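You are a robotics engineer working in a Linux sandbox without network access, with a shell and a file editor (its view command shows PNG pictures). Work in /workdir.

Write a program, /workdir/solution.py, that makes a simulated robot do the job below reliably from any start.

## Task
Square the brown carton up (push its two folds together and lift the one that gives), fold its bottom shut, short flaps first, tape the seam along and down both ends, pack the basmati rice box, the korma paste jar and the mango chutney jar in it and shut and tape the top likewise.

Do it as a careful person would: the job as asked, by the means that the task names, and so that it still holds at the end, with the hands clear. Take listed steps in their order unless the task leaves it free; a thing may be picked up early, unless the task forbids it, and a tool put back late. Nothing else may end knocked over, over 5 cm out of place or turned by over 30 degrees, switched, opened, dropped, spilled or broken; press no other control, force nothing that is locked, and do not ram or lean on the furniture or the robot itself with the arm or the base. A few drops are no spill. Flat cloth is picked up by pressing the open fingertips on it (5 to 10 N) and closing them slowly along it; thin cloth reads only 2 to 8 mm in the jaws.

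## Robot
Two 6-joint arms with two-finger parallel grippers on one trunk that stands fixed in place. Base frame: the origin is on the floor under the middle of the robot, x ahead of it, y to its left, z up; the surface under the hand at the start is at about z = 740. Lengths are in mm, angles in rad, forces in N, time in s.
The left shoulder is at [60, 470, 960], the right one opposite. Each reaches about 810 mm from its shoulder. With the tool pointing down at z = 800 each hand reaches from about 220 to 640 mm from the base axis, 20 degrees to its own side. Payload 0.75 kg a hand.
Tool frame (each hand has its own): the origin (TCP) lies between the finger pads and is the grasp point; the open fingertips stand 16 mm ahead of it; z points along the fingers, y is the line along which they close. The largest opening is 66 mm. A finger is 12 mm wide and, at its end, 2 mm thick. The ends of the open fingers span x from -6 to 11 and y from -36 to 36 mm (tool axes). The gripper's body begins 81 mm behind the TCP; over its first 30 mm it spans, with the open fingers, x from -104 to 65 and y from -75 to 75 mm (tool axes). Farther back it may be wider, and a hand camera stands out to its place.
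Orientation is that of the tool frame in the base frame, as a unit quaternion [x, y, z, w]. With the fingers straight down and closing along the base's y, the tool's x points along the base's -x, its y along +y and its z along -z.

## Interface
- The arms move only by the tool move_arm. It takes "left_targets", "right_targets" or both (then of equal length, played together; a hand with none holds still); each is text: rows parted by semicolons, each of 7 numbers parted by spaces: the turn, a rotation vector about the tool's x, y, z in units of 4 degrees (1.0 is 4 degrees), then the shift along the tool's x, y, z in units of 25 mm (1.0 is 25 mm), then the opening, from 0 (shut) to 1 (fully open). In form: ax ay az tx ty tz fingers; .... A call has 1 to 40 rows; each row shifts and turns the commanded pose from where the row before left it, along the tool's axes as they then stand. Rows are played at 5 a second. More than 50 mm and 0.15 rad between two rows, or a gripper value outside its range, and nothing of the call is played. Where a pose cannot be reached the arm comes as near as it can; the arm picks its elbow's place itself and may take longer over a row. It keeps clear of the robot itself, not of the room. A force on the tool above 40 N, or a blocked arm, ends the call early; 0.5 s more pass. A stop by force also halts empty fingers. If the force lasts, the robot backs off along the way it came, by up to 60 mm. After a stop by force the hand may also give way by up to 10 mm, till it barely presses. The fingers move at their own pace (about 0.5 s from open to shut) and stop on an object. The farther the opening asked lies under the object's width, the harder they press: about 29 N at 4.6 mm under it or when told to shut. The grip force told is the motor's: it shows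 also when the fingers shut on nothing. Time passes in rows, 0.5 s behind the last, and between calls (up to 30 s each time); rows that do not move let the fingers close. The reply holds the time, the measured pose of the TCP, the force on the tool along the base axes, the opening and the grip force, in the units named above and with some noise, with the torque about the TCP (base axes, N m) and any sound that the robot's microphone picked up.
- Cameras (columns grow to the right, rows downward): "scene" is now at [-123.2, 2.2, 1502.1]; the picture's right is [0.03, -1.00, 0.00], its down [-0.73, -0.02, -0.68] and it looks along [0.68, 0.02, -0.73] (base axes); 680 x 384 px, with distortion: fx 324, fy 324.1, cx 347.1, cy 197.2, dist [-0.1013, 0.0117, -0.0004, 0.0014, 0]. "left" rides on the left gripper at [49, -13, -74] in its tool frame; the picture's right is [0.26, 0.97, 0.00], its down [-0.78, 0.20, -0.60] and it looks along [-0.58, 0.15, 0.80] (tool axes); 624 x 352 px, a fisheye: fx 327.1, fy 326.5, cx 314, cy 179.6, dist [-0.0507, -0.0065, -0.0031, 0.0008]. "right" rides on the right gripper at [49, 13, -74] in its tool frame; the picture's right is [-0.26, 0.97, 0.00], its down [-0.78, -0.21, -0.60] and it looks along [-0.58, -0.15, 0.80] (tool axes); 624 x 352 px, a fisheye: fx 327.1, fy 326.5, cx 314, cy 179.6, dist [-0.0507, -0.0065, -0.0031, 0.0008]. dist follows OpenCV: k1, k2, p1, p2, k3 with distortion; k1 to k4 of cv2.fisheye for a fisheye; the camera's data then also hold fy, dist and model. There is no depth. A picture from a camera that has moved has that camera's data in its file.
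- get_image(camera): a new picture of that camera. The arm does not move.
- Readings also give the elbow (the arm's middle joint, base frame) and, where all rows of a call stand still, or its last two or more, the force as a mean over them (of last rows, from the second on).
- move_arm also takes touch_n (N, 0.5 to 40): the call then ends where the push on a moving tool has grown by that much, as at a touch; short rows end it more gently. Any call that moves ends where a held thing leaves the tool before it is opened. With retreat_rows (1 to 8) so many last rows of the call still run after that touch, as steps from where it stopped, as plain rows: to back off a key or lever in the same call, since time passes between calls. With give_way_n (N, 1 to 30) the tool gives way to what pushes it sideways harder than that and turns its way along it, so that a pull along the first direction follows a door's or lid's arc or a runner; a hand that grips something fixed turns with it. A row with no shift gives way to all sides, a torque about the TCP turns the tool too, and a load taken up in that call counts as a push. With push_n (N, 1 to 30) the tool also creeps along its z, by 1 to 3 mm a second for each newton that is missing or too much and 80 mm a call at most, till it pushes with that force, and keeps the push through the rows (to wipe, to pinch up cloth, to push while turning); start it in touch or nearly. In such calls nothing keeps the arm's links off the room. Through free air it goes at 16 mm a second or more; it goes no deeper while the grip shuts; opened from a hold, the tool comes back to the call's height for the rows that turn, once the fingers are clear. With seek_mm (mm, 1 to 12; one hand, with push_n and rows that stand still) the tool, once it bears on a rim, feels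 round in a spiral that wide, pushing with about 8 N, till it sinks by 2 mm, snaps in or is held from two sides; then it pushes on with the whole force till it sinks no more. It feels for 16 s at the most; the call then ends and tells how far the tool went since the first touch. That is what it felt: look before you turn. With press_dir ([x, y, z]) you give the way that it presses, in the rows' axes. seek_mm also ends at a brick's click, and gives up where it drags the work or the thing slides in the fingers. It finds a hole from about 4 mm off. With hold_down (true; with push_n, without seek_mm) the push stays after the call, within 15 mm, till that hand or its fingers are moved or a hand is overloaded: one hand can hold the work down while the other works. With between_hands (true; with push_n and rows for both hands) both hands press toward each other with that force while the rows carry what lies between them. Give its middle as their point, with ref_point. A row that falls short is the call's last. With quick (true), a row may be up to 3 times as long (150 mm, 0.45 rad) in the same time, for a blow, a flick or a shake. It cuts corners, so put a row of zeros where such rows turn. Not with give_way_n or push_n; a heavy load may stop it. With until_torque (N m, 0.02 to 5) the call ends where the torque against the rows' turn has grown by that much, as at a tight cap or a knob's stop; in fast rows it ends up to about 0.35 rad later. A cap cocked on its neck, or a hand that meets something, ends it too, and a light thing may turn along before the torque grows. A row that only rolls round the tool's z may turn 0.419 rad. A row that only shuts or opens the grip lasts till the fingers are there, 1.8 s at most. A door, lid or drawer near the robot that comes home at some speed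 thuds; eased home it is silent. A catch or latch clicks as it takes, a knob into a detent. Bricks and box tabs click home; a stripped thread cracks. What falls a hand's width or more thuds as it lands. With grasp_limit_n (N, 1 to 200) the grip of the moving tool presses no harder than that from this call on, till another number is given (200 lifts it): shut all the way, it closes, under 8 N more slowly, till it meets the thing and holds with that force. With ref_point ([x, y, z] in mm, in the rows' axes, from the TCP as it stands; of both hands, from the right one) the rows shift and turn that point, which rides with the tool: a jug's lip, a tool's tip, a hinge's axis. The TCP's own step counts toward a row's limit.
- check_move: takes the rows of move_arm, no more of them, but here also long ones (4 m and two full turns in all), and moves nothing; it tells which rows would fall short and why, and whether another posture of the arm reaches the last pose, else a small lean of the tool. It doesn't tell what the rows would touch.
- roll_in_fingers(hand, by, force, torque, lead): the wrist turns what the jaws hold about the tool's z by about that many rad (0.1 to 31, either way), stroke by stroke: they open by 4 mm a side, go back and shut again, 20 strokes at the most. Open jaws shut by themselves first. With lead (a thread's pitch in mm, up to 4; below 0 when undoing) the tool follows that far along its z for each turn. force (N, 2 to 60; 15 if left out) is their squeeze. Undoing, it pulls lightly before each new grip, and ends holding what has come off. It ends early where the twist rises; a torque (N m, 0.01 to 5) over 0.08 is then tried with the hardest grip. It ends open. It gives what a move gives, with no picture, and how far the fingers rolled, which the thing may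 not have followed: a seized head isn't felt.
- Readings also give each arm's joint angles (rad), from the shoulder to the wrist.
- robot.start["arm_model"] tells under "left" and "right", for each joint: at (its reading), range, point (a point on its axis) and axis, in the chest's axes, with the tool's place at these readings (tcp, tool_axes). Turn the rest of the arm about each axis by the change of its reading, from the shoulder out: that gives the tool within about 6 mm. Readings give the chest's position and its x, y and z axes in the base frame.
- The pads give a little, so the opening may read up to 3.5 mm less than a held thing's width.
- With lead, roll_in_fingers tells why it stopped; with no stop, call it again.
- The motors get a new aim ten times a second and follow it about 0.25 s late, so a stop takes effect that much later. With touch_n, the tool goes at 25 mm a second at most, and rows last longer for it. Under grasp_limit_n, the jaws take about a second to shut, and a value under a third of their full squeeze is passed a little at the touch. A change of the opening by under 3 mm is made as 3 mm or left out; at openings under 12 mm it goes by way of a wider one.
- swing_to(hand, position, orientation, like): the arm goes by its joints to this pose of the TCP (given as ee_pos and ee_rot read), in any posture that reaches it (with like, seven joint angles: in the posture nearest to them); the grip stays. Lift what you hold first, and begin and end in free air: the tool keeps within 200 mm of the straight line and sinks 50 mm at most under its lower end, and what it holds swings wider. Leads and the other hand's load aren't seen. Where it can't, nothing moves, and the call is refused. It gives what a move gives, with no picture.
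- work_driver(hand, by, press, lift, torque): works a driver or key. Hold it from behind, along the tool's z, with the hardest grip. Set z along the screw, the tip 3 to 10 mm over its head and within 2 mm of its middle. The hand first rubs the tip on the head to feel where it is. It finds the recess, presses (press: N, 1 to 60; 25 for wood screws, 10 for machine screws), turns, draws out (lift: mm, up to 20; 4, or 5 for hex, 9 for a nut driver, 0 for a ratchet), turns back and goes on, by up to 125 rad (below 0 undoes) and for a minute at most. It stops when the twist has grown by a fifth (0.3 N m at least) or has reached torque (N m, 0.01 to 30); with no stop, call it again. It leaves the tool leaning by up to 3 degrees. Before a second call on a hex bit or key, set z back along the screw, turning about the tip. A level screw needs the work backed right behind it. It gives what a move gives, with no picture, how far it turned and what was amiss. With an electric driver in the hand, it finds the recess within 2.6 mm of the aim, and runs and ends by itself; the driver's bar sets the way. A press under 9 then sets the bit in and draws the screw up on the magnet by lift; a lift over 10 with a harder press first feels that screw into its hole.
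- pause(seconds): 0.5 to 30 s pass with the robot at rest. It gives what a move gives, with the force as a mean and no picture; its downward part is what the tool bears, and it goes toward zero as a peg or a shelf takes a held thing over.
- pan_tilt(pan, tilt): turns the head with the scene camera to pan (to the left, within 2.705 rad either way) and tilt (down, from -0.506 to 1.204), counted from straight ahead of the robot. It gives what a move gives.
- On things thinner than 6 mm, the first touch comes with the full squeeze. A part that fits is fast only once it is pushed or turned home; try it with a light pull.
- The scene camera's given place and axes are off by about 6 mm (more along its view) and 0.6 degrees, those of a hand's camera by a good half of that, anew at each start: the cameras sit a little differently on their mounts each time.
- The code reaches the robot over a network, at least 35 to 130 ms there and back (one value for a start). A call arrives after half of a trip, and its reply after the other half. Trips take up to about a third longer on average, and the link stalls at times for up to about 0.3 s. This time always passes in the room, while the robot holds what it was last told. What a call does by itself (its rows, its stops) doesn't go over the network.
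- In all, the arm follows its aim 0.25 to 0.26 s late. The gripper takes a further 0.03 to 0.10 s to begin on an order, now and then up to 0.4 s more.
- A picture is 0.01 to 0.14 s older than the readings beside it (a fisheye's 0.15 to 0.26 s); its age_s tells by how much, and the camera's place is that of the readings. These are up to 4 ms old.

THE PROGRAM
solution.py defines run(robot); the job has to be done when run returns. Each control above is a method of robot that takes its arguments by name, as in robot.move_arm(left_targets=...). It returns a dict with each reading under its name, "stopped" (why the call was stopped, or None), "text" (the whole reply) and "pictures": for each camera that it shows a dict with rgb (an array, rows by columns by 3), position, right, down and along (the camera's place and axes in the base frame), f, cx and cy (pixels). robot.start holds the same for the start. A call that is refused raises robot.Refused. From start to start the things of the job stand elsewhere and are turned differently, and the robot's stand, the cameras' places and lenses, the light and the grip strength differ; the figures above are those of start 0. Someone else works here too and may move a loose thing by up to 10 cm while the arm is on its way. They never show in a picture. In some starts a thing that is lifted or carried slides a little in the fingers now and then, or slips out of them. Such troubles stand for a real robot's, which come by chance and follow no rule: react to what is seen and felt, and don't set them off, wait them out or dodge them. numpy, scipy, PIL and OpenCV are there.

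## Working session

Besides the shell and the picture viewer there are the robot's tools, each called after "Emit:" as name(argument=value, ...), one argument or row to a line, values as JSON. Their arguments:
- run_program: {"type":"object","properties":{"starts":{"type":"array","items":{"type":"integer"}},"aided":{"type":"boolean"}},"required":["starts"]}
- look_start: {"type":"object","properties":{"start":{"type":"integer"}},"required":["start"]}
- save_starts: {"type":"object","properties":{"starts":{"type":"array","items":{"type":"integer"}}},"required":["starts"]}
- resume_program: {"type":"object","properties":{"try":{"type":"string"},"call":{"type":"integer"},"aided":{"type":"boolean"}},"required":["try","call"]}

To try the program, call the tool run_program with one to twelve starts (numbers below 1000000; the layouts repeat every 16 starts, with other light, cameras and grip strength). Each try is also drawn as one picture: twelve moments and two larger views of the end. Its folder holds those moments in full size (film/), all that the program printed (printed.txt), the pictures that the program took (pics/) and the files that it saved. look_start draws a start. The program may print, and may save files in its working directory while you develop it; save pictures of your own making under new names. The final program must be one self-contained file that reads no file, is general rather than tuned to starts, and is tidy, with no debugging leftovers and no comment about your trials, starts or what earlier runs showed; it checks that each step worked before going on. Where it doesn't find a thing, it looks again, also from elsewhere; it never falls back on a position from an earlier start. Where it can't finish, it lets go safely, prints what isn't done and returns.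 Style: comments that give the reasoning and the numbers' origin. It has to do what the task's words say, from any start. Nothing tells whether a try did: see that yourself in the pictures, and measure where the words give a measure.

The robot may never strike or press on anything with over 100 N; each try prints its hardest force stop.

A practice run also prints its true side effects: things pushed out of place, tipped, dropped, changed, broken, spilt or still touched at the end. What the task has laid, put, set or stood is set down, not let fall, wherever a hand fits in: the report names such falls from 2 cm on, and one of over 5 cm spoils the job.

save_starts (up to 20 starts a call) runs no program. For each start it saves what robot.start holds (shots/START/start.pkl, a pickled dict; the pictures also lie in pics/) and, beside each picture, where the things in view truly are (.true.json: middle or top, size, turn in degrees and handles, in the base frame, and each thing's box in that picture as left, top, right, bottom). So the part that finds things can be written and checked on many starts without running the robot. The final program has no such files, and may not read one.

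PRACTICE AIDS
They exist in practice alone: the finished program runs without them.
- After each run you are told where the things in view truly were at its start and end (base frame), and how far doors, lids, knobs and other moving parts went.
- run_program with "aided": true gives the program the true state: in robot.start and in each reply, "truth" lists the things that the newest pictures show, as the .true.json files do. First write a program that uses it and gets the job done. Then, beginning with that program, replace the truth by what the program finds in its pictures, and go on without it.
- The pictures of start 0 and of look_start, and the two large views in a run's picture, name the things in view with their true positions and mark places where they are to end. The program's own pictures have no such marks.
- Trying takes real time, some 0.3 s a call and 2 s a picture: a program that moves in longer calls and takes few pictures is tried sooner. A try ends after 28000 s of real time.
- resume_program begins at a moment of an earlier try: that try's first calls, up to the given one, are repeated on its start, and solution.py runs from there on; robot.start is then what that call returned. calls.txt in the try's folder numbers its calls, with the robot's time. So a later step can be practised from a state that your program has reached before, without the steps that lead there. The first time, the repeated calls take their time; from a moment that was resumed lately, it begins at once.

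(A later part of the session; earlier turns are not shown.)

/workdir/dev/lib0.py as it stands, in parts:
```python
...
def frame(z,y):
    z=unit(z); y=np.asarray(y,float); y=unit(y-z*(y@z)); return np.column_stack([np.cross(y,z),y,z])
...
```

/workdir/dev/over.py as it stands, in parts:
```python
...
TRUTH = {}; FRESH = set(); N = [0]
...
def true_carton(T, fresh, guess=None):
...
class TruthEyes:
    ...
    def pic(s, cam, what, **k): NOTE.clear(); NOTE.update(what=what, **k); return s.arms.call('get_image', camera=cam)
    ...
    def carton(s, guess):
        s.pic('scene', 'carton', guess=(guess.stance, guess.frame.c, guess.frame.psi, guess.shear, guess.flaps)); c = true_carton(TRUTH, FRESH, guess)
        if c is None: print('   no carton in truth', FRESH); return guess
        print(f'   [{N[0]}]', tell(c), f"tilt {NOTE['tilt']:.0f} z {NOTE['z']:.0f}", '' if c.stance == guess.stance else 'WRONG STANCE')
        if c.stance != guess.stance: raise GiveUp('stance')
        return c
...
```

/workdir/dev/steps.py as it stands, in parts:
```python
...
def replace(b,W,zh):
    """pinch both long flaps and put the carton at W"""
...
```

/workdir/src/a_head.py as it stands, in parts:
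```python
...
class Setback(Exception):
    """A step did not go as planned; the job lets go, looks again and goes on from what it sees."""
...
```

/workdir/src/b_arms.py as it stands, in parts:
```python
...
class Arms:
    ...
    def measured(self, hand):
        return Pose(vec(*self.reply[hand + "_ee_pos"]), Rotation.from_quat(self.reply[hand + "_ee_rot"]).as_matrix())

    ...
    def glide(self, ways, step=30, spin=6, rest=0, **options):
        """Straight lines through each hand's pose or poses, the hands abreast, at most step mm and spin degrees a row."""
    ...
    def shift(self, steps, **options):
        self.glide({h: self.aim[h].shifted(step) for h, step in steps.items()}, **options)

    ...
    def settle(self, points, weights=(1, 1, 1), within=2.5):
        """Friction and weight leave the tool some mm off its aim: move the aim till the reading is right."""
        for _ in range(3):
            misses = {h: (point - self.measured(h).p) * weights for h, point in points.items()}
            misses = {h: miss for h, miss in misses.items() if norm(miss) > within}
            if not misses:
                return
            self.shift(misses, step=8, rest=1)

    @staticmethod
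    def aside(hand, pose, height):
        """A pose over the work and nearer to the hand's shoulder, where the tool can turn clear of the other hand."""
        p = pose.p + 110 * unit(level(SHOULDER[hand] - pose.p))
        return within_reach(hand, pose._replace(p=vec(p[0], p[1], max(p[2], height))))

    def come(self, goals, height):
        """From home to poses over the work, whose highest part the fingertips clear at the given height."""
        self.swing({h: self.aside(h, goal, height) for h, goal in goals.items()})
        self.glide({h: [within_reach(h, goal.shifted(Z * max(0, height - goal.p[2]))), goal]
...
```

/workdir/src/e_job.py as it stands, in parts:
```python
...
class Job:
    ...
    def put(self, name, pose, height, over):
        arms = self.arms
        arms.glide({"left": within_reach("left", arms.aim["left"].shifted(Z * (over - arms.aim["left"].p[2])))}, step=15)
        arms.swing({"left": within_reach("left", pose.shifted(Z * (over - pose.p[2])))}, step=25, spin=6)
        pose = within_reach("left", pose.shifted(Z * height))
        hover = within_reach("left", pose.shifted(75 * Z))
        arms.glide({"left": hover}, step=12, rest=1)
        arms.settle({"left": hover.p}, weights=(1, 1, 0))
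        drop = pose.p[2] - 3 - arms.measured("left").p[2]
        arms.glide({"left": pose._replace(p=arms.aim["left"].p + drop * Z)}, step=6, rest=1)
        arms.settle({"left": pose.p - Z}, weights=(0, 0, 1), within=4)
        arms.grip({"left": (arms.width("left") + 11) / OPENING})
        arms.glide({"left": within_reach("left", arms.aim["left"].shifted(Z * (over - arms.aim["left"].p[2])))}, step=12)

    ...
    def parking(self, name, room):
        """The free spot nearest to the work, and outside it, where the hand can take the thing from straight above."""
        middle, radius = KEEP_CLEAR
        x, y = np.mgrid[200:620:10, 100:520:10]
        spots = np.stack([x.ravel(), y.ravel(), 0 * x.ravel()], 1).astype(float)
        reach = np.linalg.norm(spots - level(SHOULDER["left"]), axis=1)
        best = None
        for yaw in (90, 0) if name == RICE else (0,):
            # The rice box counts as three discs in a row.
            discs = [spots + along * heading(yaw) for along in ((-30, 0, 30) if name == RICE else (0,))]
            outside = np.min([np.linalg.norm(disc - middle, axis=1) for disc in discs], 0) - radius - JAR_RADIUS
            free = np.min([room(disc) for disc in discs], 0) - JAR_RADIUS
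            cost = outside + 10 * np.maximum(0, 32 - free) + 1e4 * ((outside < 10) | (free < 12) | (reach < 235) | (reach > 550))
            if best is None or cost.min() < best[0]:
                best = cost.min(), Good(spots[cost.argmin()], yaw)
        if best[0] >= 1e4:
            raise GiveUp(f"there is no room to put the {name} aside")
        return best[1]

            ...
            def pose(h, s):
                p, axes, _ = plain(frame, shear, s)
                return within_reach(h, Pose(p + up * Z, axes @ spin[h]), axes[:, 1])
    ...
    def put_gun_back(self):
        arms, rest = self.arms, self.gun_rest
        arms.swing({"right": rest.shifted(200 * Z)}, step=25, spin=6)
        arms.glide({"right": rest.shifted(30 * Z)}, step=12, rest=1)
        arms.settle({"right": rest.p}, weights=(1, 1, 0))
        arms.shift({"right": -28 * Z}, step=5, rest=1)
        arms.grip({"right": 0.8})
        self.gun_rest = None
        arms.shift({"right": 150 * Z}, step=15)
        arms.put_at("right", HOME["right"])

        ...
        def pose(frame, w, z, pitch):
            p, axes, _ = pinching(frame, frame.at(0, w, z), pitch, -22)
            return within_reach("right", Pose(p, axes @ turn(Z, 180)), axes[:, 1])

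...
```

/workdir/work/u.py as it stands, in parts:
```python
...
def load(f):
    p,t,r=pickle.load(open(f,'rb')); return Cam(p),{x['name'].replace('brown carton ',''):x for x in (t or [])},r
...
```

```bash
cd /workdir && ./lg 200 | head -20; grep -n "def put\b\|def place\|def setdown\|def pack\|def pick" -A28 dev/steps.py | head -90
```

```text
#### 084_start10
== 1 make_room @12 t=16 real 17
   star [445.0, 395.0, 777.0]
  [14] l [446 243 981] e[-1  2 -6] F[-9  6 -1] w65.9 | 
  [15] l [445 243 842] e[-2  2 -3] F[ 2 -1  4] w65.9 | 
     mango jar [447.0, 241.0, 773.0] -113.0 0 was [447. 241.]
  [17] l [445 243 797] e[-2  2 -3] F[0 0 3] w65.9 | lw=2
  [18] l [446 243 797] e[-1  2 -3] F[ 4 -4 10] w46.8 | lw=2
  [19] l [442 245 884] e[ -5   4 -21] F[ 1  0 -9] w43.6 | lw=2
  [20] l [338 261 894] e[ -2   1 -11] F[ 8 -6 -4] w43.6 | lw=2
  [21] l [338 259 869] e[-2 -1 -2] F[1 0 3] w43.6 | lw=2
  [22] l [339 260 802] e[-1  0  5] F[-6  5 23] w43.2 | lw=2
    >>[23] stopped in row 2 (left hand): the force on the tool passed its limit at 48 N (the readings are from after the stop); the commanded pose is now the measured one
  [23] l [339 260 802] e[-1  0 11] F[-2  0  2] w43.2 | lw=2
    arms.settle({"left": pose.p - Z}, weights=(0, 0, 1), within=4)
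  File "solution.py", line 312, in settle
    self.shift(misses, step=8, rest=1)
  File "solution.py", line 276, in shift
    self.glide({h: self.aim[h].shifted(step) for h, step in steps.items()}, **options)
  File "solution.py", line 273, in glide
14:def pick_twist(h,p,R,want,flip=False):
15-    return min((R,R@rot(Z,180)),key=lambda Q:abs(ik(h,p,Q,flip)[0][5]-want))
16-def gotos(b,floor=800,flip={},**goals):
17-    P={h:jposes(h,[qnow(b,h),ik(h,np.asarray(g[0],float),g[1],flip.get(h,False))[0]],g[2] if len(g)>2 else b.cmd[h][2]) for h,g in goals.items()}
18-    n=max(map(len,P.values())); return b.play({h:p+p[-1:]*(n-len(p)) for h,p in P.items()},check=False)
19-def easy(h,p,R,axis=None,L=578):
20-    S=V(60,470*SIDE[h],960)
21-    if axis is None: axis=np.cross(-R[:,2],S-p)
22-    far=lambda Q:np.linalg.norm(p-HAND*Q[:,2]-S)
23-    for a in range(0,60):
24-        Q=min((rot(axis,a)@R,rot(axis,-a)@R),key=far)
25-        if far(Q)<=L: break
26-    return p,Q
27-def both(f): return {h:f(h,SIDE[h]) for h in HANDS}
28-def square(b,W):
29-    T=b.T; b.pic('scene'); th=T['left wall']['now']; C0=V(352,-50,0)
30-    for h in ('right','left'):
31-        f=T[h+' bottom flap']; a=unit(np.array(f['axis'])*[1,1,0]); G=np.array(f['pivot'])+62*Z
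32-        R=pick_twist(h,G,frame(-Z,np.cross(Z,a)),60)
33-        gotos(b,**{h:(G+45*Z,R,.6)}); b.move(**{h:(G,)},step=10,hold=1); b.move(**{h:(None,None,0)},hold=4)
34-        if h=='right': b.move(right=(C0-110*Y+G[2]*Z,),step=10,hold=1); b.pic('scene')
35-    b.show('pinched'); F=tframe(b,0); th=T['left wall']['now']+F.psi; R0={h:b.cmd[h][1] for h in HANDS}; z=b.cmd['left'][0][2]
36-    def go(psi,shear):
37-        G=Frame(C0+(W.c-C0)*psi/W.psi,psi); b.move(**both(lambda h,s:(G.at(110*s,0,z),rot(Z,psi+shear-th)@R0[h])),turn=4,step=12,hold=1); b.show((psi,shear))
38-    go(0,90); go(0,135); go(W.psi/2,135-W.psi/2); go(W.psi,92)
39-    b.move(**both(lambda h,s:(None,None,.6)),hold=3); b.move(**both(lambda h,s:easy(h,b.cmd[h][0]+45*Z,b.cmd[h][1],b.cmd[h][1][:,1])),step=12,hold=1)
40-def short_pose(b,F,h,zh,a,out=0,up=0,r=58):
41-    s=SIDE[h]; L=25 if s>0 else 10; R=frame(-Z*cd(L)-s*F.u*sd(L),F.u*np.sign(F.u@b.cmd[h][1][:,1])); R=R if s>0 else rot(F.u,-18)@R
42-    return tcp(F.at(s*(110-r*sd(a)+5*cd(a)+out),0,zh+r*cd(a)+5*sd(a)+up),R),R,0
--
123:def place(b,F,u,z,tries=2):
124-    for _ in range(tries):
125-        e=V(u,0,z)-roller(b,F)
126-        if np.linalg.norm(e)>3: nudge(b,F,*e,step=8,hold=1)
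127-def tape1(b,F,zt):
128-    say=Roll(b,F).say
129-    p,R=gun_pose(F,-185,zt-20,25); jmove(b,'right',ik('right',p,R)[0],pts=GUNPTS,hold=1,floor=790); calib(b,F)
130-    place(b,F,-150,zt-52); say('start')
131-    nudge(b,F,du=-88-roller(b,F)[0],hold=1); say('wall')
132-    for _ in range(12):
133-        r=roller(b,F); say('up',False)
134-        if r[2]>zt+8: break
135-        nudge(b,F,dz=min(30,zt+14-r[2]),dw=-.5*r[1],step=4)
136-    say('over'); nudge(b,F,dphi=-15); nudge(b,F,dz=-10,push=-Z,step=3); say('down')
137-    for u in (-104,-45,15):
138-        r=roller(b,F); nudge(b,F,du=u-r[0],dw=-.7*r[1],push=-Z,step=6); say(u)
139-def tape2(b,F,zt):
140-    say=Roll(b,F).say
141-    for u in (65,108):
142-        r=roller(b,F); nudge(b,F,du=u-r[0],dw=-.7*r[1],push=-Z,step=6); say(u)
143-    nudge(b,F,dz=22,du=10,hold=1); say('lift'); nudge(b,F,du=128-roller(b,F)[0],dphi=-40,hold=1); say('turned')
144-    nudge(b,F,dphi=-25,dz=zt-20-roller(b,F)[2],hold=1); say('placed')
145-    nudge(b,F,du=-10,push=-F.u,step=3); say('wall')
146-    for z in (-35,-50,-68): r=roller(b,F); nudge(b,F,dz=zt+z-r[2],dw=-.5*r[1],push=-F.u,step=4); say(z)
147-    nudge(b,F,du=25,hold=1); say('off')
148-    for k in range(4):
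149-        b.move(right=(b.cmd['right'][0]+16*Z,rot(F.w,8)@b.cmd['right'][1]),turn=3,hold=1); say('away')
150-    b.move(right=(b.cmd['right'][0]+70*Z-40*F.u,rot(F.w,25)@b.cmd['right'][1]),turn=3,hold=1)
151-
--
230:def pick(b,name,R,z=797):
231-    t=b.T[name]; G=V(*t['centre'][:2],z); gotos(b,left=(G+150*Z,R,1)); b.pic('left')
232-    b.move(left=(G+45*Z,),step=15,hold=1); settle(b,'left',mask=Z); b.pic('left'); rel(b,'left',[0,0,z-b.pos('left')[2]],step=8,hold=1)
233-    b.move(left=(None,None,0),hold=4); b.show(name,['left'],0); b.pic('left'); zg=b.pos('left')[2]
234-    b.move(left=easy('left',G+200*Z,R,L=590),step=15,hold=1); b.pic('scene'); print('   ',b.T[name]['centre'],b.T[name].get('tilt'),b.pos('left')); return zg
235:def put(b,name,p,R,floor=747,zg=797):
236-    p=V(p[0],p[1],zg+floor-740)
237-    gotos(b,left=easy('left',p+190*Z,R,L=585)); b.move(left=easy('left',p+75*Z,R,L=590),step=12,hold=1); settle(b,'left',mask=Z); b.pic('scene'); b.pic('left'); b.show('over',['left'])
238-    b.move(left=(b.cmd['left'][0]+Z*(p[2]-2-b.pos('left')[2]),easy('left',p,R,L=592)[1]),step=6,hold=2); b.show('down',['left'])
239-    b.move(left=(None,None,(b.last['left_width']+10)/66),hold=3); b.move(left=easy('left',b.cmd['left'][0]+150*Z,b.cmd['left'][1],L=590),step=12); b.pic('scene')
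240-    F=tframe(b); t=b.T[name]; print('   ',F,(np.array(t['centre'])-F.c)@np.column_stack([F.u,F.w,Z]),t['yaw'],t.get('tilt'),name in b.fresh)
241-def arc(half,a,r,lean): return half-r*sd(a)+6*cd(a),r*cd(a)+6*sd(a),lean
242-def close_top(b,F):
243-    def S(h,a,r,lean,out=0,up=0,side=0):
244-        x,z,_=arc(110,a,r,lean); return poke(F,h,F.u,841,x+out,z+up,lean,45,side)
245-    def both2(l,r=None,**k): b.move(left=S('left',*l,side=20),right=S('right',*(r or l)),step=8,turn=4,**k)
246-    def say(t): b.pic('scene'); b.show(t); print('     ',tframe(b))
247-    b.move(left=(b.cmd['left'][0]+V(-30,50,40),)); gotos(b,**both(lambda h,s:S(h,-55,64,20,20,75))); b.move(**both(lambda h,s:S(h,-55,64,20,15)),step=15,hold=1); say('out')
248-    for k in ((-30,64,20),(-5,64,20),(20,64,20),(45,62,20),(70,60,20),(95,58,20)): both2(k)
249-    say(95)
250-    for k in ((120,55,14),(145,50,6),(165,46,0),(190,46,0)): both2((105,58,25),k,hold=2*(k[0]==190))
251-    say(190)
252-    for k in ((150,46,4),(115,50,12),(80,50,15,0,20),(80,50,15,10,85)): b.move(right=S('right',*k),step=8,turn=4)
253-    say('A free'); print('A free',b.n)
254-    L=lambda h,a,**k:long_pose(F,h,845,a,u0=35,**k)
255-    gotos(b,right=L('right',-55,out=20,up=85)); b.move(right=L('right',-55,out=15),step=15,hold=1)
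256-    for a in (-30,-5,20,45,70,90,105): b.move(right=L('right',a),step=8)
257-    say('long 1')
258-    rel(b,'left',100*Z,step=12); say('B free')
259-    gotos(b,left=L('left',-55,out=20,up=85)); b.move(left=L('left',-55,out=15),step=15,hold=1)
```

```bash
cd /workdir && python3 -c "
import pickle
p,T,r,n=pickle.load(open('runs/083_start10/p/012s.pkl','rb'))
for t in T: print(t)
print(r.keys()); print({k:v for k,v in p.items() if k!='rgb'})
" | cut -c1-400; grep -n "def tframe" -A22 dev/*.py | head -40; cat dev/geo.py | head -60
```

```text
{'name': 'brown carton', 'centre': [445.0, -55.0, 742.0], 'size': [220.0, 101.0, 4.0], 'yaw': -90.0, 'tilt': 0, 'foot_top_z': [740.0, 743.0]}
{'name': 'basmati rice box', 'centre': [572.0, 280.0, 773.0], 'size': [105.0, 46.0, 66.0], 'yaw': 40.0, 'tilt': 0, 'foot_top_z': [740.0, 806.0]}
{'name': 'brown carton inside', 'top': [400.0, -55.0, 818.0], 'size': [208.0, 138.0], 'yaw': -90.0}
{'name': 'korma paste jar', 'centre': [610.0, 165.0, 773.0], 'size': [54.0, 54.0, 66.0], 'yaw': 123.0, 'tilt': 0, 'foot_top_z': [740.0, 806.0]}
{'name': 'mango chutney jar', 'centre': [447.0, 241.0, 773.0], 'size': [54.0, 54.0, 66.0], 'yaw': -113.0, 'tilt': 0, 'foot_top_z': [740.0, 806.0]}
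{'name': 'wooden bead', 'centre': [380.0, 456.0, 752.0], 'size': [30.0, 30.0, 25.0], 'yaw': 90.0, 'tilt': 0, 'foot_top_z': [740.0, 765.0]}
{'name': 'wooden bead', 'centre': [380.0, 518.0, 752.0], 'size': [30.0, 30.0, 25.0], 'yaw': 90.0, 'tilt': 0, 'foot_top_z': [740.0, 765.0]}
{'name': 'gold star', 'centre': [445.0, 395.0, 777.0], 'size': [55.0, 27.0, 75.0], 'yaw': -90.0, 'tilt': 0, 'foot_top_z': [740.0, 815.0]}
{'name': 'wooden bead', 'centre': [380.0, 580.0, 752.0], 'size': [30.0, 30.0, 25.0], 'yaw': 90.0, 'tilt': 0, 'foot_top_z': [740.0, 765.0]}
{'name': 'wooden bead', 'centre': [442.0, 487.0, 752.0], 'size': [30.0, 30.0, 25.0], 'yaw': 90.0, 'tilt': 0, 'foot_top_z': [740.0, 765.0]}
{'name': 'red tape gun', 'centre': [454.0, -471.0, 769.0], 'size': [307.0, 125.0, 58.0], 'yaw': 10.0, 'tilt': 0, 'foot_top_z': [740.0, 798.0], 'handles': [[365.0, -504.0, 769.0]]}
{'name': 'wooden bead', 'centre': [442.0, 549.0, 752.0], 'size': [30.0, 30.0, 25.0], 'yaw': 90.0, 'tilt': 0, 'foot_top_z': [740.0, 765.0]}
{'name': 'white candle', 'centre': [532.0, 468.0, 773.0], 'size': [13.0, 13.0, 54.0], 'yaw': 90.0, 'tilt': 0, 'foot_top_z': [746.0, 800.0]}
{'name': 'lid', 'centre': [447.0, 241.0, 802.0], 'size': [46.0, 46.0, 14.0], 'yaw': -113.0, 'tilt': 0, 'foot_top_z': [795.0, 809.0]}
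{'name': 'white candle', 'centre': [532.0, 513.0, 773.0], 'size': [13.0, 13.0, 54.0], 'yaw': 90.0, 'tilt': 0, 'foot_top_z': [746.0, 800.0]}
{'name': 'red candle', 'centre': [532.0, 423.0, 773.0], 'size': [13.0, 13.0, 54.0], 'yaw': 90.0, 'tilt': 0, 'foot_top_z': [746.0, 800.0]}
dict_keys(['stopped', 'text', 'time', 'left_ee_pos', 'left_ee_rot', 'left_contact_force', 'left_moment', 'left_width', 'left_grip_force', 'left_joint angles', 'left_elbow', 'right_ee_pos', 'right_ee_rot', 'right_contact_force', 'right_moment', 'right_width', 'right_grip_force', 'right_joint angles', 'right_elbow', 'chest position', 'chest axes', 'head pan, tilt'])
{'position': array([-126.7,   -3.2, 1497.1]), 'right': array([-0.039 , -0.9992,  0.    ]), 'down': array([-0.7695,  0.0301, -0.6379]), 'along': array([ 0.6375, -0.0249, -0.7701]), 'f': 341.0, 'cx': 347.1, 'cy': 197.2, 'fy': 341.1, 'dist': array([-0.1013,  0.0117, -0.0004,  0.0014,  0.    ]), 'model': 'radial', 'age_s': 0.023}
dev/steps.py:6:def tframe(b,near=45):
dev/steps.py-7-    T=b.T; l=np.array(T['left wall']['centre']); r=np.array(T['right wall']['centre']); d=l-r
dev/steps.py-8-    psi=np.degrees(np.arctan2(-d[0],d[1])); psi=(psi-near+90)%180-90+near
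dev/steps.py-9-    t=T['inside']; p2=(t['yaw']+90-near+90)%180-90+near
dev/steps.py-10-    if 'left wall' in b.fresh and 'right wall' in b.fresh: return Frame((l+r)/2,psi)
dev/steps.py-11-    return Frame(t['top'],p2)
dev/steps.py-12-def look(b,tag=''):
dev/steps.py-13-    b.pic('scene'); F=tframe(b); print('  ',tag,F,b.angles()); return F
dev/steps.py-14-def pick_twist(h,p,R,want,flip=False):
dev/steps.py-15-    return min((R,R@rot(Z,180)),key=lambda Q:abs(ik(h,p,Q,flip)[0][5]-want))
dev/steps.py-16-def gotos(b,floor=800,flip={},**goals):
dev/steps.py-17-    P={h:jposes(h,[qnow(b,h),ik(h,np.asarray(g[0],float),g[1],flip.get(h,False))[0]],g[2] if len(g)>2 else b.cmd[h][2]) for h,g in goals.items()}
dev/steps.py-18-    n=max(map(len,P.values())); return b.play({h:p+p[-1:]*(n-len(p)) for h,p in P.items()},check=False)
dev/steps.py-19-def easy(h,p,R,axis=None,L=578):
dev/steps.py-20-    S=V(60,470*SIDE[h],960)
dev/steps.py-21-    if axis is None: axis=np.cross(-R[:,2],S-p)
dev/steps.py-22-    far=lambda Q:np.linalg.norm(p-HAND*Q[:,2]-S)
dev/steps.py-23-    for a in range(0,60):
dev/steps.py-24-        Q=min((rot(axis,a)@R,rot(axis,-a)@R),key=far)
dev/steps.py-25-        if far(Q)<=L: break
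dev/steps.py-26-    return p,Q
dev/steps.py-27-def both(f): return {h:f(h,SIDE[h]) for h in HANDS}
dev/steps.py-28-def square(b,W):
class Cam:
    def __init__(s,p):
        s.p=np.array(p['position'],float); R=np.column_stack([p['right'],p['down'],p['along']]); u,_,vt=np.linalg.svd(R); s.R=u@vt
        s.f=V(p['f'],p['fy']); s.c=V(p['cx'],p['cy']); s.k=np.array(p['dist']); s.fish=p['model']=='fisheye'; s.rgb=p.get('rgb')
    def proj(s,P):
        q=(np.asarray(P,float)-s.p)@s.R; x,y,z=q[...,0],q[...,1],q[...,2]; k=s.k
        if s.fish:
            r=np.hypot(x,y)+1e-9; t=np.arctan2(r,z); d=t*(1+k[0]*t**2+k[1]*t**4+k[2]*t**6+k[3]*t**8)/r; u,v=x*d,y*d
        else:
            x,y=x/z,y/z; r=x*x+y*y; d=1+k[0]*r+k[1]*r*r+k[4]*r**3
            u=x*d+2*k[2]*x*y+k[3]*(r+2*x*x); v=y*d+k[2]*(r+2*y*y)+2*k[3]*x*y
        return np.stack([u,v],-1)*s.f+s.c
    def ray(s,uv):
        uv=np.asarray(uv,float); K=np.array([[s.f[0],0,s.c[0]],[0,s.f[1],s.c[1]],[0,0,1]]); a=uv.reshape(-1,1,2)
        n=(cv2.fisheye.undistortPoints(a,K,s.k) if s.fish else cv2.undistortPoints(a,K,s.k)).reshape(uv.shape)
        d=np.concatenate([n,np.ones(n.shape[:-1]+(1,))],-1)@s.R.T; return d/np.linalg.norm(d,axis=-1,keepdims=True)
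    def at(s,uv,z):
        d=s.ray(uv); return s.p+d*((z-s.p[2])/d[...,2:])
UP,FORE,HAND=305.9,300.0,199.7
def ik(h,p,R,flip=False):
    """returns waist, shoulder, elbow, roll, pitch, twist (deg) + elbow pos; None if out of reach"""
    S=V(60,470 if h=='left' else -470,960); W=p-HAND*R[:,2]; d=W-S; r=np.hypot(*d[:2]); L=np.linalg.norm(d)
    if L>UP+FORE-3: return None
    az=np.arctan2(d[1],d[0]); e=V(np.cos(az),np.sin(az),0); side=np.cross(Z,e)
    a=np.arctan2(d[2],r)+np.arccos((UP**2+L*L-FORE**2)/(2*UP*L)); E=S+UP*(e*np.cos(a)+Z*np.sin(a)); f=(W-E)/FORE
    sh=np.pi/2-a-np.arctan2(60,300); el=np.pi/2-np.arctan2(f[2],f@e)-sh
    up=np.cross(f,side); z=R[:,2]; pitch=np.arccos(np.clip(f@z,-1,1)); roll=np.arctan2(z@side,-(z@up))
    if flip: pitch=-pitch; roll=roll-np.pi*np.sign(roll)
    ax=side*np.cos(roll)+up*np.sin(roll); tw=np.arctan2(np.cross(ax,R[:,1])@z,ax@R[:,1])
    return np.degrees([az,sh,el,roll,pitch,tw]),E

LO=V(-170,-102,4,-172,-103,-172); HI=V(170,68,176,172,124,172)
def limits(h,poses,flip=False):
    prev=None
    for i,(p,R,*_) in enumerate(poses):
        q=ik(h,p,R,flip)
        if q is None: return f'row {i} too far {p}'
        q=q[0]
        if prev is not None: q=prev+(q-prev+180)%360-180
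        if i and ((q<LO)|(q>HI)).any(): return f'row {i} joints {q}'
        if prev is not None and np.abs(q-prev).max()>45: return f'row {i} jump {prev} {q}'
        prev=q
def gunR(phi,s=Y,n=-Z):
    gx=np.cos(np.radians(phi))*n+np.sin(np.radians(phi))*s; gy=np.sin(np.radians(phi))*n-np.cos(np.radians(phi))*s
    return np.column_stack([-gx,gy,np.cross(-gx,gy)])
def readings(h,q):
    q=np.radians(q); s=-1 if h=='left' else 1
    return [float(x) for x in (s*q[0],q[1],0,q[2],s*q[3],q[4],s*q[5])]
def swing(b,h,p,R,flip):
    q=ik(h,np.asarray(p,float),R,flip)[0]
    b.call('swing_to',hand=h,position=[float(x) for x in p],orientation=[float(x) for x in Rot.from_matrix(R).as_quat()],like=readings(h,q))
    b.cmd[h][:2]=[np.array(p,float),R]; b.save()
def fk(h,q):
    az,sh,el,roll,pitch,tw=np.radians(q); S=V(60,470 if h=='left' else -470,960)
    e=V(np.cos(az),np.sin(az),0); side=np.cross(Z,e); a=np.pi/2-sh-np.arctan2(60,300); c=np.pi/2-el-sh
    E=S+UP*(e*np.cos(a)+Z*np.sin(a)); f=e*np.cos(c)+Z*np.sin(c); W=E+FORE*f; up=np.cross(f,side)
    z=f*np.cos(pitch)+(side*np.sin(roll)-up*np.cos(roll))*np.sin(pitch); ax=side*np.cos(roll)+up*np.sin(roll)
    y=ax*np.cos(tw)+np.cross(z,ax)*np.sin(tw)
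    return W+HAND*z,np.column_stack([np.cross(y,z),y,z])
def qnow(b,h):
```

```bash
cd /workdir && python3 - <<'E'
import re
p='src/b_arms.py'; s=open(p).read()
s=s.replace('''    @staticmethod
    def aside(''','''    def set_down(self, hand, height):
        """Lowers what the hand holds, expected to stand at that reading, till the tool stops following its aim."""
        self.shift({hand: Z * (height + 10 - self.measured(hand).p[2])}, step=8, rest=1)
        for _ in range(9):
            before = self.measured(hand).p[2]
            self.shift({hand: -4 * Z}, rest=1)
            if before - self.measured(hand).p[2] < 1.5:
                return
        raise Setback(f"nothing takes the load off the {hand} hand")

    @staticmethod
    def aside(''')
open(p,'w').write(s)
p='src/e_job.py'; s=open(p).read()
s=s.replace('''        drop = pose.p[2] - 3 - arms.measured("left").p[2]
        arms.glide({"left": pose._replace(p=arms.aim["left"].p + drop * Z)}, step=6, rest=1)
        arms.settle({"left": pose.p - Z}, weights=(0, 0, 1), within=4)
''','''        arms.glide({"left": pose._replace(p=arms.aim["left"].p - 45 * Z)}, step=8)
        arms.set_down("left", pose.p[2])
''')
s=s.replace("np.mgrid[200:620:10, 100:520:10]","np.mgrid[260:620:10, 100:520:10]")
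s=s.replace('''        arms.shift({"right": -28 * Z}, step=5, rest=1)
''','''        arms.set_down("right", rest.p[2])
''')
open(p,'w').write(s)
p='dev/over.py'; s=open(p).read()
s=s.replace('''c = true_carton(TRUTH, FRESH, guess)
        if c is None: print''','''c = true_carton(TRUTH, FRESH, guess); n = N[0]
        for cam in ('right', 'left'):
            if c is None:
                had = set(FRESH); s.pic(cam, 'extra'); FRESH.update(had); c = true_carton(TRUTH, FRESH, guess)
        if c is not None: pickle.dump((c.stance, c.frame.c, c.frame.psi, c.shear, c.flaps, NOTE['tilt'], NOTE['z']), open(f'p/{n:03d}.true', 'wb'))
        if c is None: print''')
open(p,'w').write(s)
E
python3 work/dry2.py 2>&1 | tail -17 | cut -c1-150; ./bld last=4 loud=1:1,2:1
```

```text
   star None
11 k[230. 220.]0 r[260. 330.]90
   star None
   star None
   star None
12 r[230. 250.]90 k[540. 210.]0 m[570. 290.]0
   star [445.0, 395.0, 777.0]
   star [445.0, 395.0, 777.0]
13 k[340. 260.]0 m[410. 310.]0
   star None
   star None
   star None
14 k[230. 220.]0 r[570. 270.]90 m[250. 310.]0
   star [445.0, 245.0, 777.0]
   star [445.0, 245.0, 777.0]
   star [445.0, 245.0, 777.0]
15 m[290. 250.]0 k[310. 340.]0 r[300. 460.]90
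```

```bash
cd /workdir && python3 work/dry2.py 2>&1 | grep -v star | cut -c1-150
```

```text
0 make_room nothing takes the load off the left hand ['528, in make_room', '481, in put', '322, in set_down']
0 tape nothing takes the load off the right hand ['834, in tape', '740, in put_gun_back', '322, in set_down']
0 pack nothing takes the load off the left hand ['539, in pack', '481, in put', '322, in set_down']
0 tape nothing takes the load off the right hand ['834, in tape', '740, in put_gun_back', '322, in set_down']
0 k[340. 260.]0
1 make_room nothing takes the load off the left hand ['528, in make_room', '481, in put', '322, in set_down']
1 tape nothing takes the load off the right hand ['834, in tape', '740, in put_gun_back', '322, in set_down']
1 pack nothing takes the load off the left hand ['539, in pack', '481, in put', '322, in set_down']
1 tape nothing takes the load off the right hand ['834, in tape', '740, in put_gun_back', '322, in set_down']
1 m[260. 240.]0
2 make_room nothing takes the load off the left hand ['528, in make_room', '481, in put', '322, in set_down']
2 tape nothing takes the load off the right hand ['834, in tape', '740, in put_gun_back', '322, in set_down']
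2 pack nothing takes the load off the left hand ['539, in pack', '481, in put', '322, in set_down']
2 tape nothing takes the load off the right hand ['834, in tape', '740, in put_gun_back', '322, in set_down']
2 k[260. 240.]0
3 make_room nothing takes the load off the left hand ['528, in make_room', '481, in put', '322, in set_down']
3 tape nothing takes the load off the right hand ['834, in tape', '740, in put_gun_back', '322, in set_down']
3 pack nothing takes the load off the left hand ['539, in pack', '481, in put', '322, in set_down']
3 tape nothing takes the load off the right hand ['834, in tape', '740, in put_gun_back', '322, in set_down']
3 k[340. 260.]0
4 make_room nothing takes the load off the left hand ['528, in make_room', '481, in put', '322, in set_down']
4 tape nothing takes the load off the right hand ['834, in tape', '740, in put_gun_back', '322, in set_down']
4 pack nothing takes the load off the left hand ['539, in pack', '481, in put', '322, in set_down']
4 tape nothing takes the load off the right hand ['834, in tape', '740, in put_gun_back', '322, in set_down']
4 m[260. 240.]0
5 make_room nothing takes the load off the left hand ['528, in make_room', '481, in put', '322, in set_down']
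5 tape nothing takes the load off the right hand ['834, in tape', '740, in put_gun_back', '322, in set_down']
5 pack nothing takes the load off the left hand ['539, in pack', '481, in put', '322, in set_down']
5 tape nothing takes the load off the right hand ['834, in tape', '740, in put_gun_back', '322, in set_down']
5 k[260. 240.]0
6 make_room nothing takes the load off the left hand ['528, in make_room', '481, in put', '322, in set_down']
6 tape nothing takes the load off the right hand ['834, in tape', '740, in put_gun_back', '322, in set_down']
6 pack nothing takes the load off the left hand ['539, in pack', '481, in put', '322, in set_down']
6 tape nothing takes the load off the right hand ['834, in tape', '740, in put_gun_back', '322, in set_down']
6 m[290. 250.]0
7 make_room nothing takes the load off the left hand ['528, in make_room', '481, in put', '322, in set_down']
7 tape nothing takes the load off the right hand ['834, in tape', '740, in put_gun_back', '322, in set_down']
7 pack nothing takes the load off the left hand ['539, in pack', '481, in put', '322, in set_down']
7 tape nothing takes the load off the right hand ['834, in tape', '740, in put_gun_back', '322, in set_down']
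7 m[260. 240.]0
8 make_room nothing takes the load off the left hand ['528, in make_room', '481, in put', '322, in set_down']
8 tape nothing takes the load off the right hand ['834, in tape', '740, in put_gun_back', '322, in set_down']
8 pack nothing takes the load off the left hand ['539, in pack', '481, in put', '322, in set_down']
8 tape nothing takes the load off the right hand ['834, in tape', '740, in put_gun_back', '322, in set_down']
8 m[340. 260.]0
9 make_room nothing takes the load off the left hand ['528, in make_room', '481, in put', '322, in set_down']
9 tape nothing takes the load off the right hand ['834, in tape', '740, in put_gun_back', '322, in set_down']
9 pack nothing takes the load off the left hand ['539, in pack', '481, in put', '322, in set_down']
9 tape nothing takes the load off the right hand ['834, in tape', '740, in put_gun_back', '322, in set_down']
9 m[340. 260.]0
10 make_room nothing takes the load off the left hand ['528, in make_room', '481, in put', '322, in set_down']
10 tape nothing takes the load off the right hand ['834, in tape', '740, in put_gun_back', '322, in set_down']
10 pack nothing takes the load off the left hand ['539, in pack', '481, in put', '322, in set_down']
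10 tape nothing takes the load off the right hand ['834, in tape', '740, in put_gun_back', '322, in set_down']
10 m[340. 260.]0
11 make_room nothing takes the load off the left hand ['528, in make_room', '481, in put', '322, in set_down']
11 tape nothing takes the load off the right hand ['834, in tape', '740, in put_gun_back', '322, in set_down']
11 pack nothing takes the load off the left hand ['539, in pack', '481, in put', '322, in set_down']
11 tape nothing takes the load off the right hand ['834, in tape', '740, in put_gun_back', '322, in set_down']
11 k[260. 240.]0
12 make_room nothing takes the load off the left hand ['528, in make_room', '481, in put', '322, in set_down']
12 tape nothing takes the load off the right hand ['834, in tape', '740, in put_gun_back', '322, in set_down']
12 pack nothing takes the load off the left hand ['539, in pack', '481, in put', '322, in set_down']
12 tape nothing takes the load off the right hand ['834, in tape', '740, in put_gun_back', '322, in set_down']
12 r[260. 270.]90
13 make_room nothing takes the load off the left hand ['528, in make_room', '481, in put', '322, in set_down']
13 tape nothing takes the load off the right hand ['834, in tape', '740, in put_gun_back', '322, in set_down']
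13 pack nothing takes the load off the left hand ['539, in pack', '481, in put', '322, in set_down']
13 tape nothing takes the load off the right hand ['834, in tape', '740, in put_gun_back', '322, in set_down']
13 k[340. 260.]0
14 make_room nothing takes the load off the left hand ['528, in make_room', '481, in put', '322, in set_down']
14 tape nothing takes the load off the right hand ['834, in tape', '740, in put_gun_back', '322, in set_down']
14 pack nothing takes the load off the left hand ['539, in pack', '481, in put', '322, in set_down']
14 tape nothing takes the load off the right hand ['834, in tape', '740, in put_gun_back', '322, in set_down']
14 k[260. 240.]0
15 make_room nothing takes the load off the left hand ['528, in make_room', '481, in put', '322, in set_down']
15 tape nothing takes the load off the right hand ['834, in tape', '740, in put_gun_back', '322, in set_down']
15 pack nothing takes the load off the left hand ['539, in pack', '481, in put', '322, in set_down']
15 tape nothing takes the load off the right hand ['834, in tape', '740, in put_gun_back', '322, in set_down']
15 m[290. 250.]0
```

Emit:
run_program(
  starts=[10,2],
  aided=true,
)

```text
start 10: the program ran to its end; ended at 89 s after 64 calls; force stops 0; side effects: kit carton right is still touched; kit carton left is still touched; picture: runs/085_start10/film.png
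truly, at the start (base frame, mm): brown carton middle [445.0, -55.0, 742.0], turned -90.0 degrees; basmati rice box middle [572.0, 280.0, 773.0], turned 40.0 degrees; brown carton inside top [400.0, -55.0, 818.0], turned -90.0 degrees; korma paste jar middle [610.0, 165.0, 773.0], turned 123.0 degrees; mango chutney jar middle [447.0, 241.0, 773.0], turned -113.0 degrees; brown carton left bottom flap middle [360.0, -20.0, 748.0], turned to 0.0 degrees (shut 90.0, open 0.0); brown carton front bottom flap middle [356.0, -55.0, 742.0], turned to 0.0 degrees (shut 90.0, open 0.0); lid middle [447.0, 241.0, 802.0], turned -113.0 degrees; brown carton left wall middle [445.0, -20.0, 748.0], turned to 2.0 degrees (shut 90.0, open 0.0); brown carton back bottom flap middle [356.0, -205.0, 751.0], turned to 0.0 degrees (shut 90.0, open 0.0); brown carton back wall middle [445.0, -205.0, 751.0], turned to 178.0 degrees (shut 90.0, open 0.0); brown carton left top flap middle [530.0, -20.0, 748.0], turned to 0.0 degrees (shut 90.0, open 0.0); brown carton front top flap middle [534.0, -55.0, 742.0], turned to 0.0 degrees (shut 90.0, open 0.0); gold star middle [445.0, 395.0, 777.0], turned -90.0 degrees; brown carton back top flap middle [534.0, -205.0, 751.0], turned to 0.0 degrees (shut 90.0, open 0.0); wooden bead middle [380.0, 456.0, 752.0], turned 90.0 degrees
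truly, at the end (base frame, mm): brown carton middle [457.0, -38.0, 776.0], turned -87.0 degrees; basmati rice box middle [572.0, 280.0, 773.0], turned 40.0 degrees; brown carton inside top [412.0, -16.0, 849.0], turned -87.0 degrees; korma paste jar middle [462.0, 248.0, 773.0], turned 125.0 degrees; mango chutney jar middle [340.0, 259.0, 773.0], turned -115.0 degrees; brown carton left wall middle [456.0, -2.0, 771.0], turned to 2.0 degrees (shut 90.0, open 0.0); brown carton left bottom flap middle [371.0, -7.0, 772.0], turned to 0.0 degrees (shut 90.0, open 0.0); brown carton right bottom flap middle [382.0, -217.0, 836.0], turned to -0.0 degrees (shut 90.0, open 0.0); brown carton front bottom flap middle [369.0, -42.0, 776.0], turned to 0.0 degrees (shut 90.0, open 0.0); brown carton back wall middle [465.0, -177.0, 831.0], turned to 178.0 degrees (shut 90.0, open 0.0); brown carton back bottom flap middle [376.0, -182.0, 832.0], turned to 0.0 degrees (shut 90.0, open 0.0); brown carton left top flap middle [540.0, 2.0, 771.0], turned to 0.0 degrees (shut 90.0, open 0.0); brown carton front top flap middle [546.0, -33.0, 775.0], turned to 0.0 degrees (shut 90.0, open 0.0); brown carton back top flap middle [554.0, -172.0, 830.0], turned to 0.0 degrees (shut 90.0, open 0.0); lid middle [462.0, 248.0, 802.0], turned 125.0 degrees; lid middle [340.0, 259.0, 802.0], turned -115.0 degrees
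truly, parts that move: brown carton left bottom flap turns from 90 (shut) to 0 (open) degrees: 0 at the start, 0 to 0 on the way, 0 at the end; brown carton front bottom flap turns from 90 (shut) to 0 (open) degrees: 0 at the start, 0 to 0 on the way, 0 at the end; brown carton left wall turns from 90 (shut) to 0 (open) degrees: 2 at the start, 2 to 2 on the way, 2 at the end; brown carton back bottom flap turns from 90 (shut) to 0 (open) degrees: 0 at the start, 0 to 0 on the way, 0 at the end; brown carton back wall turns from 90 (shut) to 0 (open) degrees: 178 at the start, 178 to 178 on the way, 178 at the end; brown carton left top flap turns from 90 (shut) to 0 (open) degrees: 0 at the start, 0 to 0 on the way, 0 at the end; brown carton front top flap turns from 90 (shut) to 0 (open) degrees: 0 at the start, 0 to 0 on the way, 0 at the end; brown carton back top flap turns from 90 (shut) to 0 (open) degrees: 0 at the start, 0 to 0 on the way, 0 at the end

start 2: the program ran to its end; ended at 78 s after 53 calls; force stops 0; side effects: none; picture: runs/085_start2/film.png
truly, at the start (base frame, mm): brown carton middle [401.0, -248.0, 742.0], turned -102.0 degrees; basmati rice box middle [400.0, 42.0, 773.0], turned 103.0 degrees; brown carton inside top [357.0, -239.0, 818.0], turned -102.0 degrees; korma paste jar middle [312.0, 194.0, 773.0], turned 125.0 degrees; mango chutney jar middle [545.0, 93.0, 773.0], turned -130.0 degrees; lid middle [312.0, 194.0, 802.0], turned 125.0 degrees; brown carton left bottom flap middle [325.0, -196.0, 748.0], turned to 0.0 degrees (shut 90.0, open 0.0); brown carton front bottom flap middle [314.0, -229.0, 742.0], turned to 0.0 degrees (shut 90.0, open 0.0); brown carton left wall middle [408.0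, -214.0, 748.0], turned to 2.0 degrees (shut 90.0, open 0.0); gold star middle [395.0, 245.0, 777.0], turned -90.0 degrees; brown carton back bottom flap middle [282.0, -376.0, 751.0], turned to 0.0 degrees (shut 90.0, open 0.0); lid middle [545.0, 93.0, 802.0], turned -130.0 degrees; brown carton left top flap middle [491.0, -232.0, 748.0], turned to 0.0 degrees (shut 90.0, open 0.0); brown carton front top flap middle [487.0, -267.0, 742.0], turned to 0.0 degrees (shut 90.0, open 0.0); brown carton back wall middle [369.0, -395.0, 751.0], turned to 178.0 degrees (shut 90.0, open 0.0); wooden bead middle [330.0, 306.0, 752.0], turned 90.0 degrees
truly, at the end (base frame, mm): brown carton middle [401.0, -248.0, 742.0], turned -102.0 degrees; basmati rice box middle [620.0, 269.0, 763.0], turned 95.0 degrees; brown carton inside top [357.0, -239.0, 818.0], turned -102.0 degrees; korma paste jar middle [265.0, 238.0, 773.0], turned 117.0 degrees; mango chutney jar middle [545.0, 93.0, 773.0], turned -130.0 degrees; white candle middle [527.0, 272.0, 773.0], turned 90.0 degrees; white candle middle [527.0, 317.0, 773.0], turned 90.0 degrees; red candle middle [527.0, 362.0, 773.0], turned 90.0 degrees; red candle middle [482.0, 273.0, 773.0], turned 90.0 degrees; white candle middle [482.0, 318.0, 773.0], turned 90.0 degrees; candle holder middle [505.0, 340.0, 748.0], turned -90.0 degrees; white candle middle [482.0, 363.0, 773.0], turned 90.0 degrees; red candle middle [528.0, 407.0, 773.0], turned 90.0 degrees; lid middle [545.0, 93.0, 802.0], turned -130.0 degrees; red candle middle [483.0, 408.0, 773.0], turned 90.0 degrees; gold star middle [395.0, 245.0, 777.0], turned -90.0 degrees
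truly, parts that move: brown carton left bottom flap turns from 90 (shut) to 0 (open) degrees: 0 at the start, 0 to 0 on the way, 0 at the end; brown carton front bottom flap turns from 90 (shut) to 0 (open) degrees: 0 at the start, 0 to 0 on the way, 0 at the end; brown carton left wall turns from 90 (shut) to 0 (open) degrees: 2 at the start, 2 to 2 on the way, 2 at the end; brown carton back bottom flap turns from 90 (shut) to 0 (open) degrees: 0 at the start, 0 to 0 on the way, 0 at the end; brown carton left top flap turns from 90 (shut) to 0 (open) degrees: 0 at the start, 0 to 0 on the way, 0 at the end; brown carton front top flap turns from 90 (shut) to 0 (open) degrees: 0 at the start, 0 to 0 on the way, 0 at the end; brown carton back wall turns from 90 (shut) to 0 (open) degrees: 178 at the start, 178 to 178 on the way, 178 at the end; brown carton back top flap turns from 90 (shut) to 0 (open) degrees: 0 at the start, 0 to 0 on the way, 0 at the end
```

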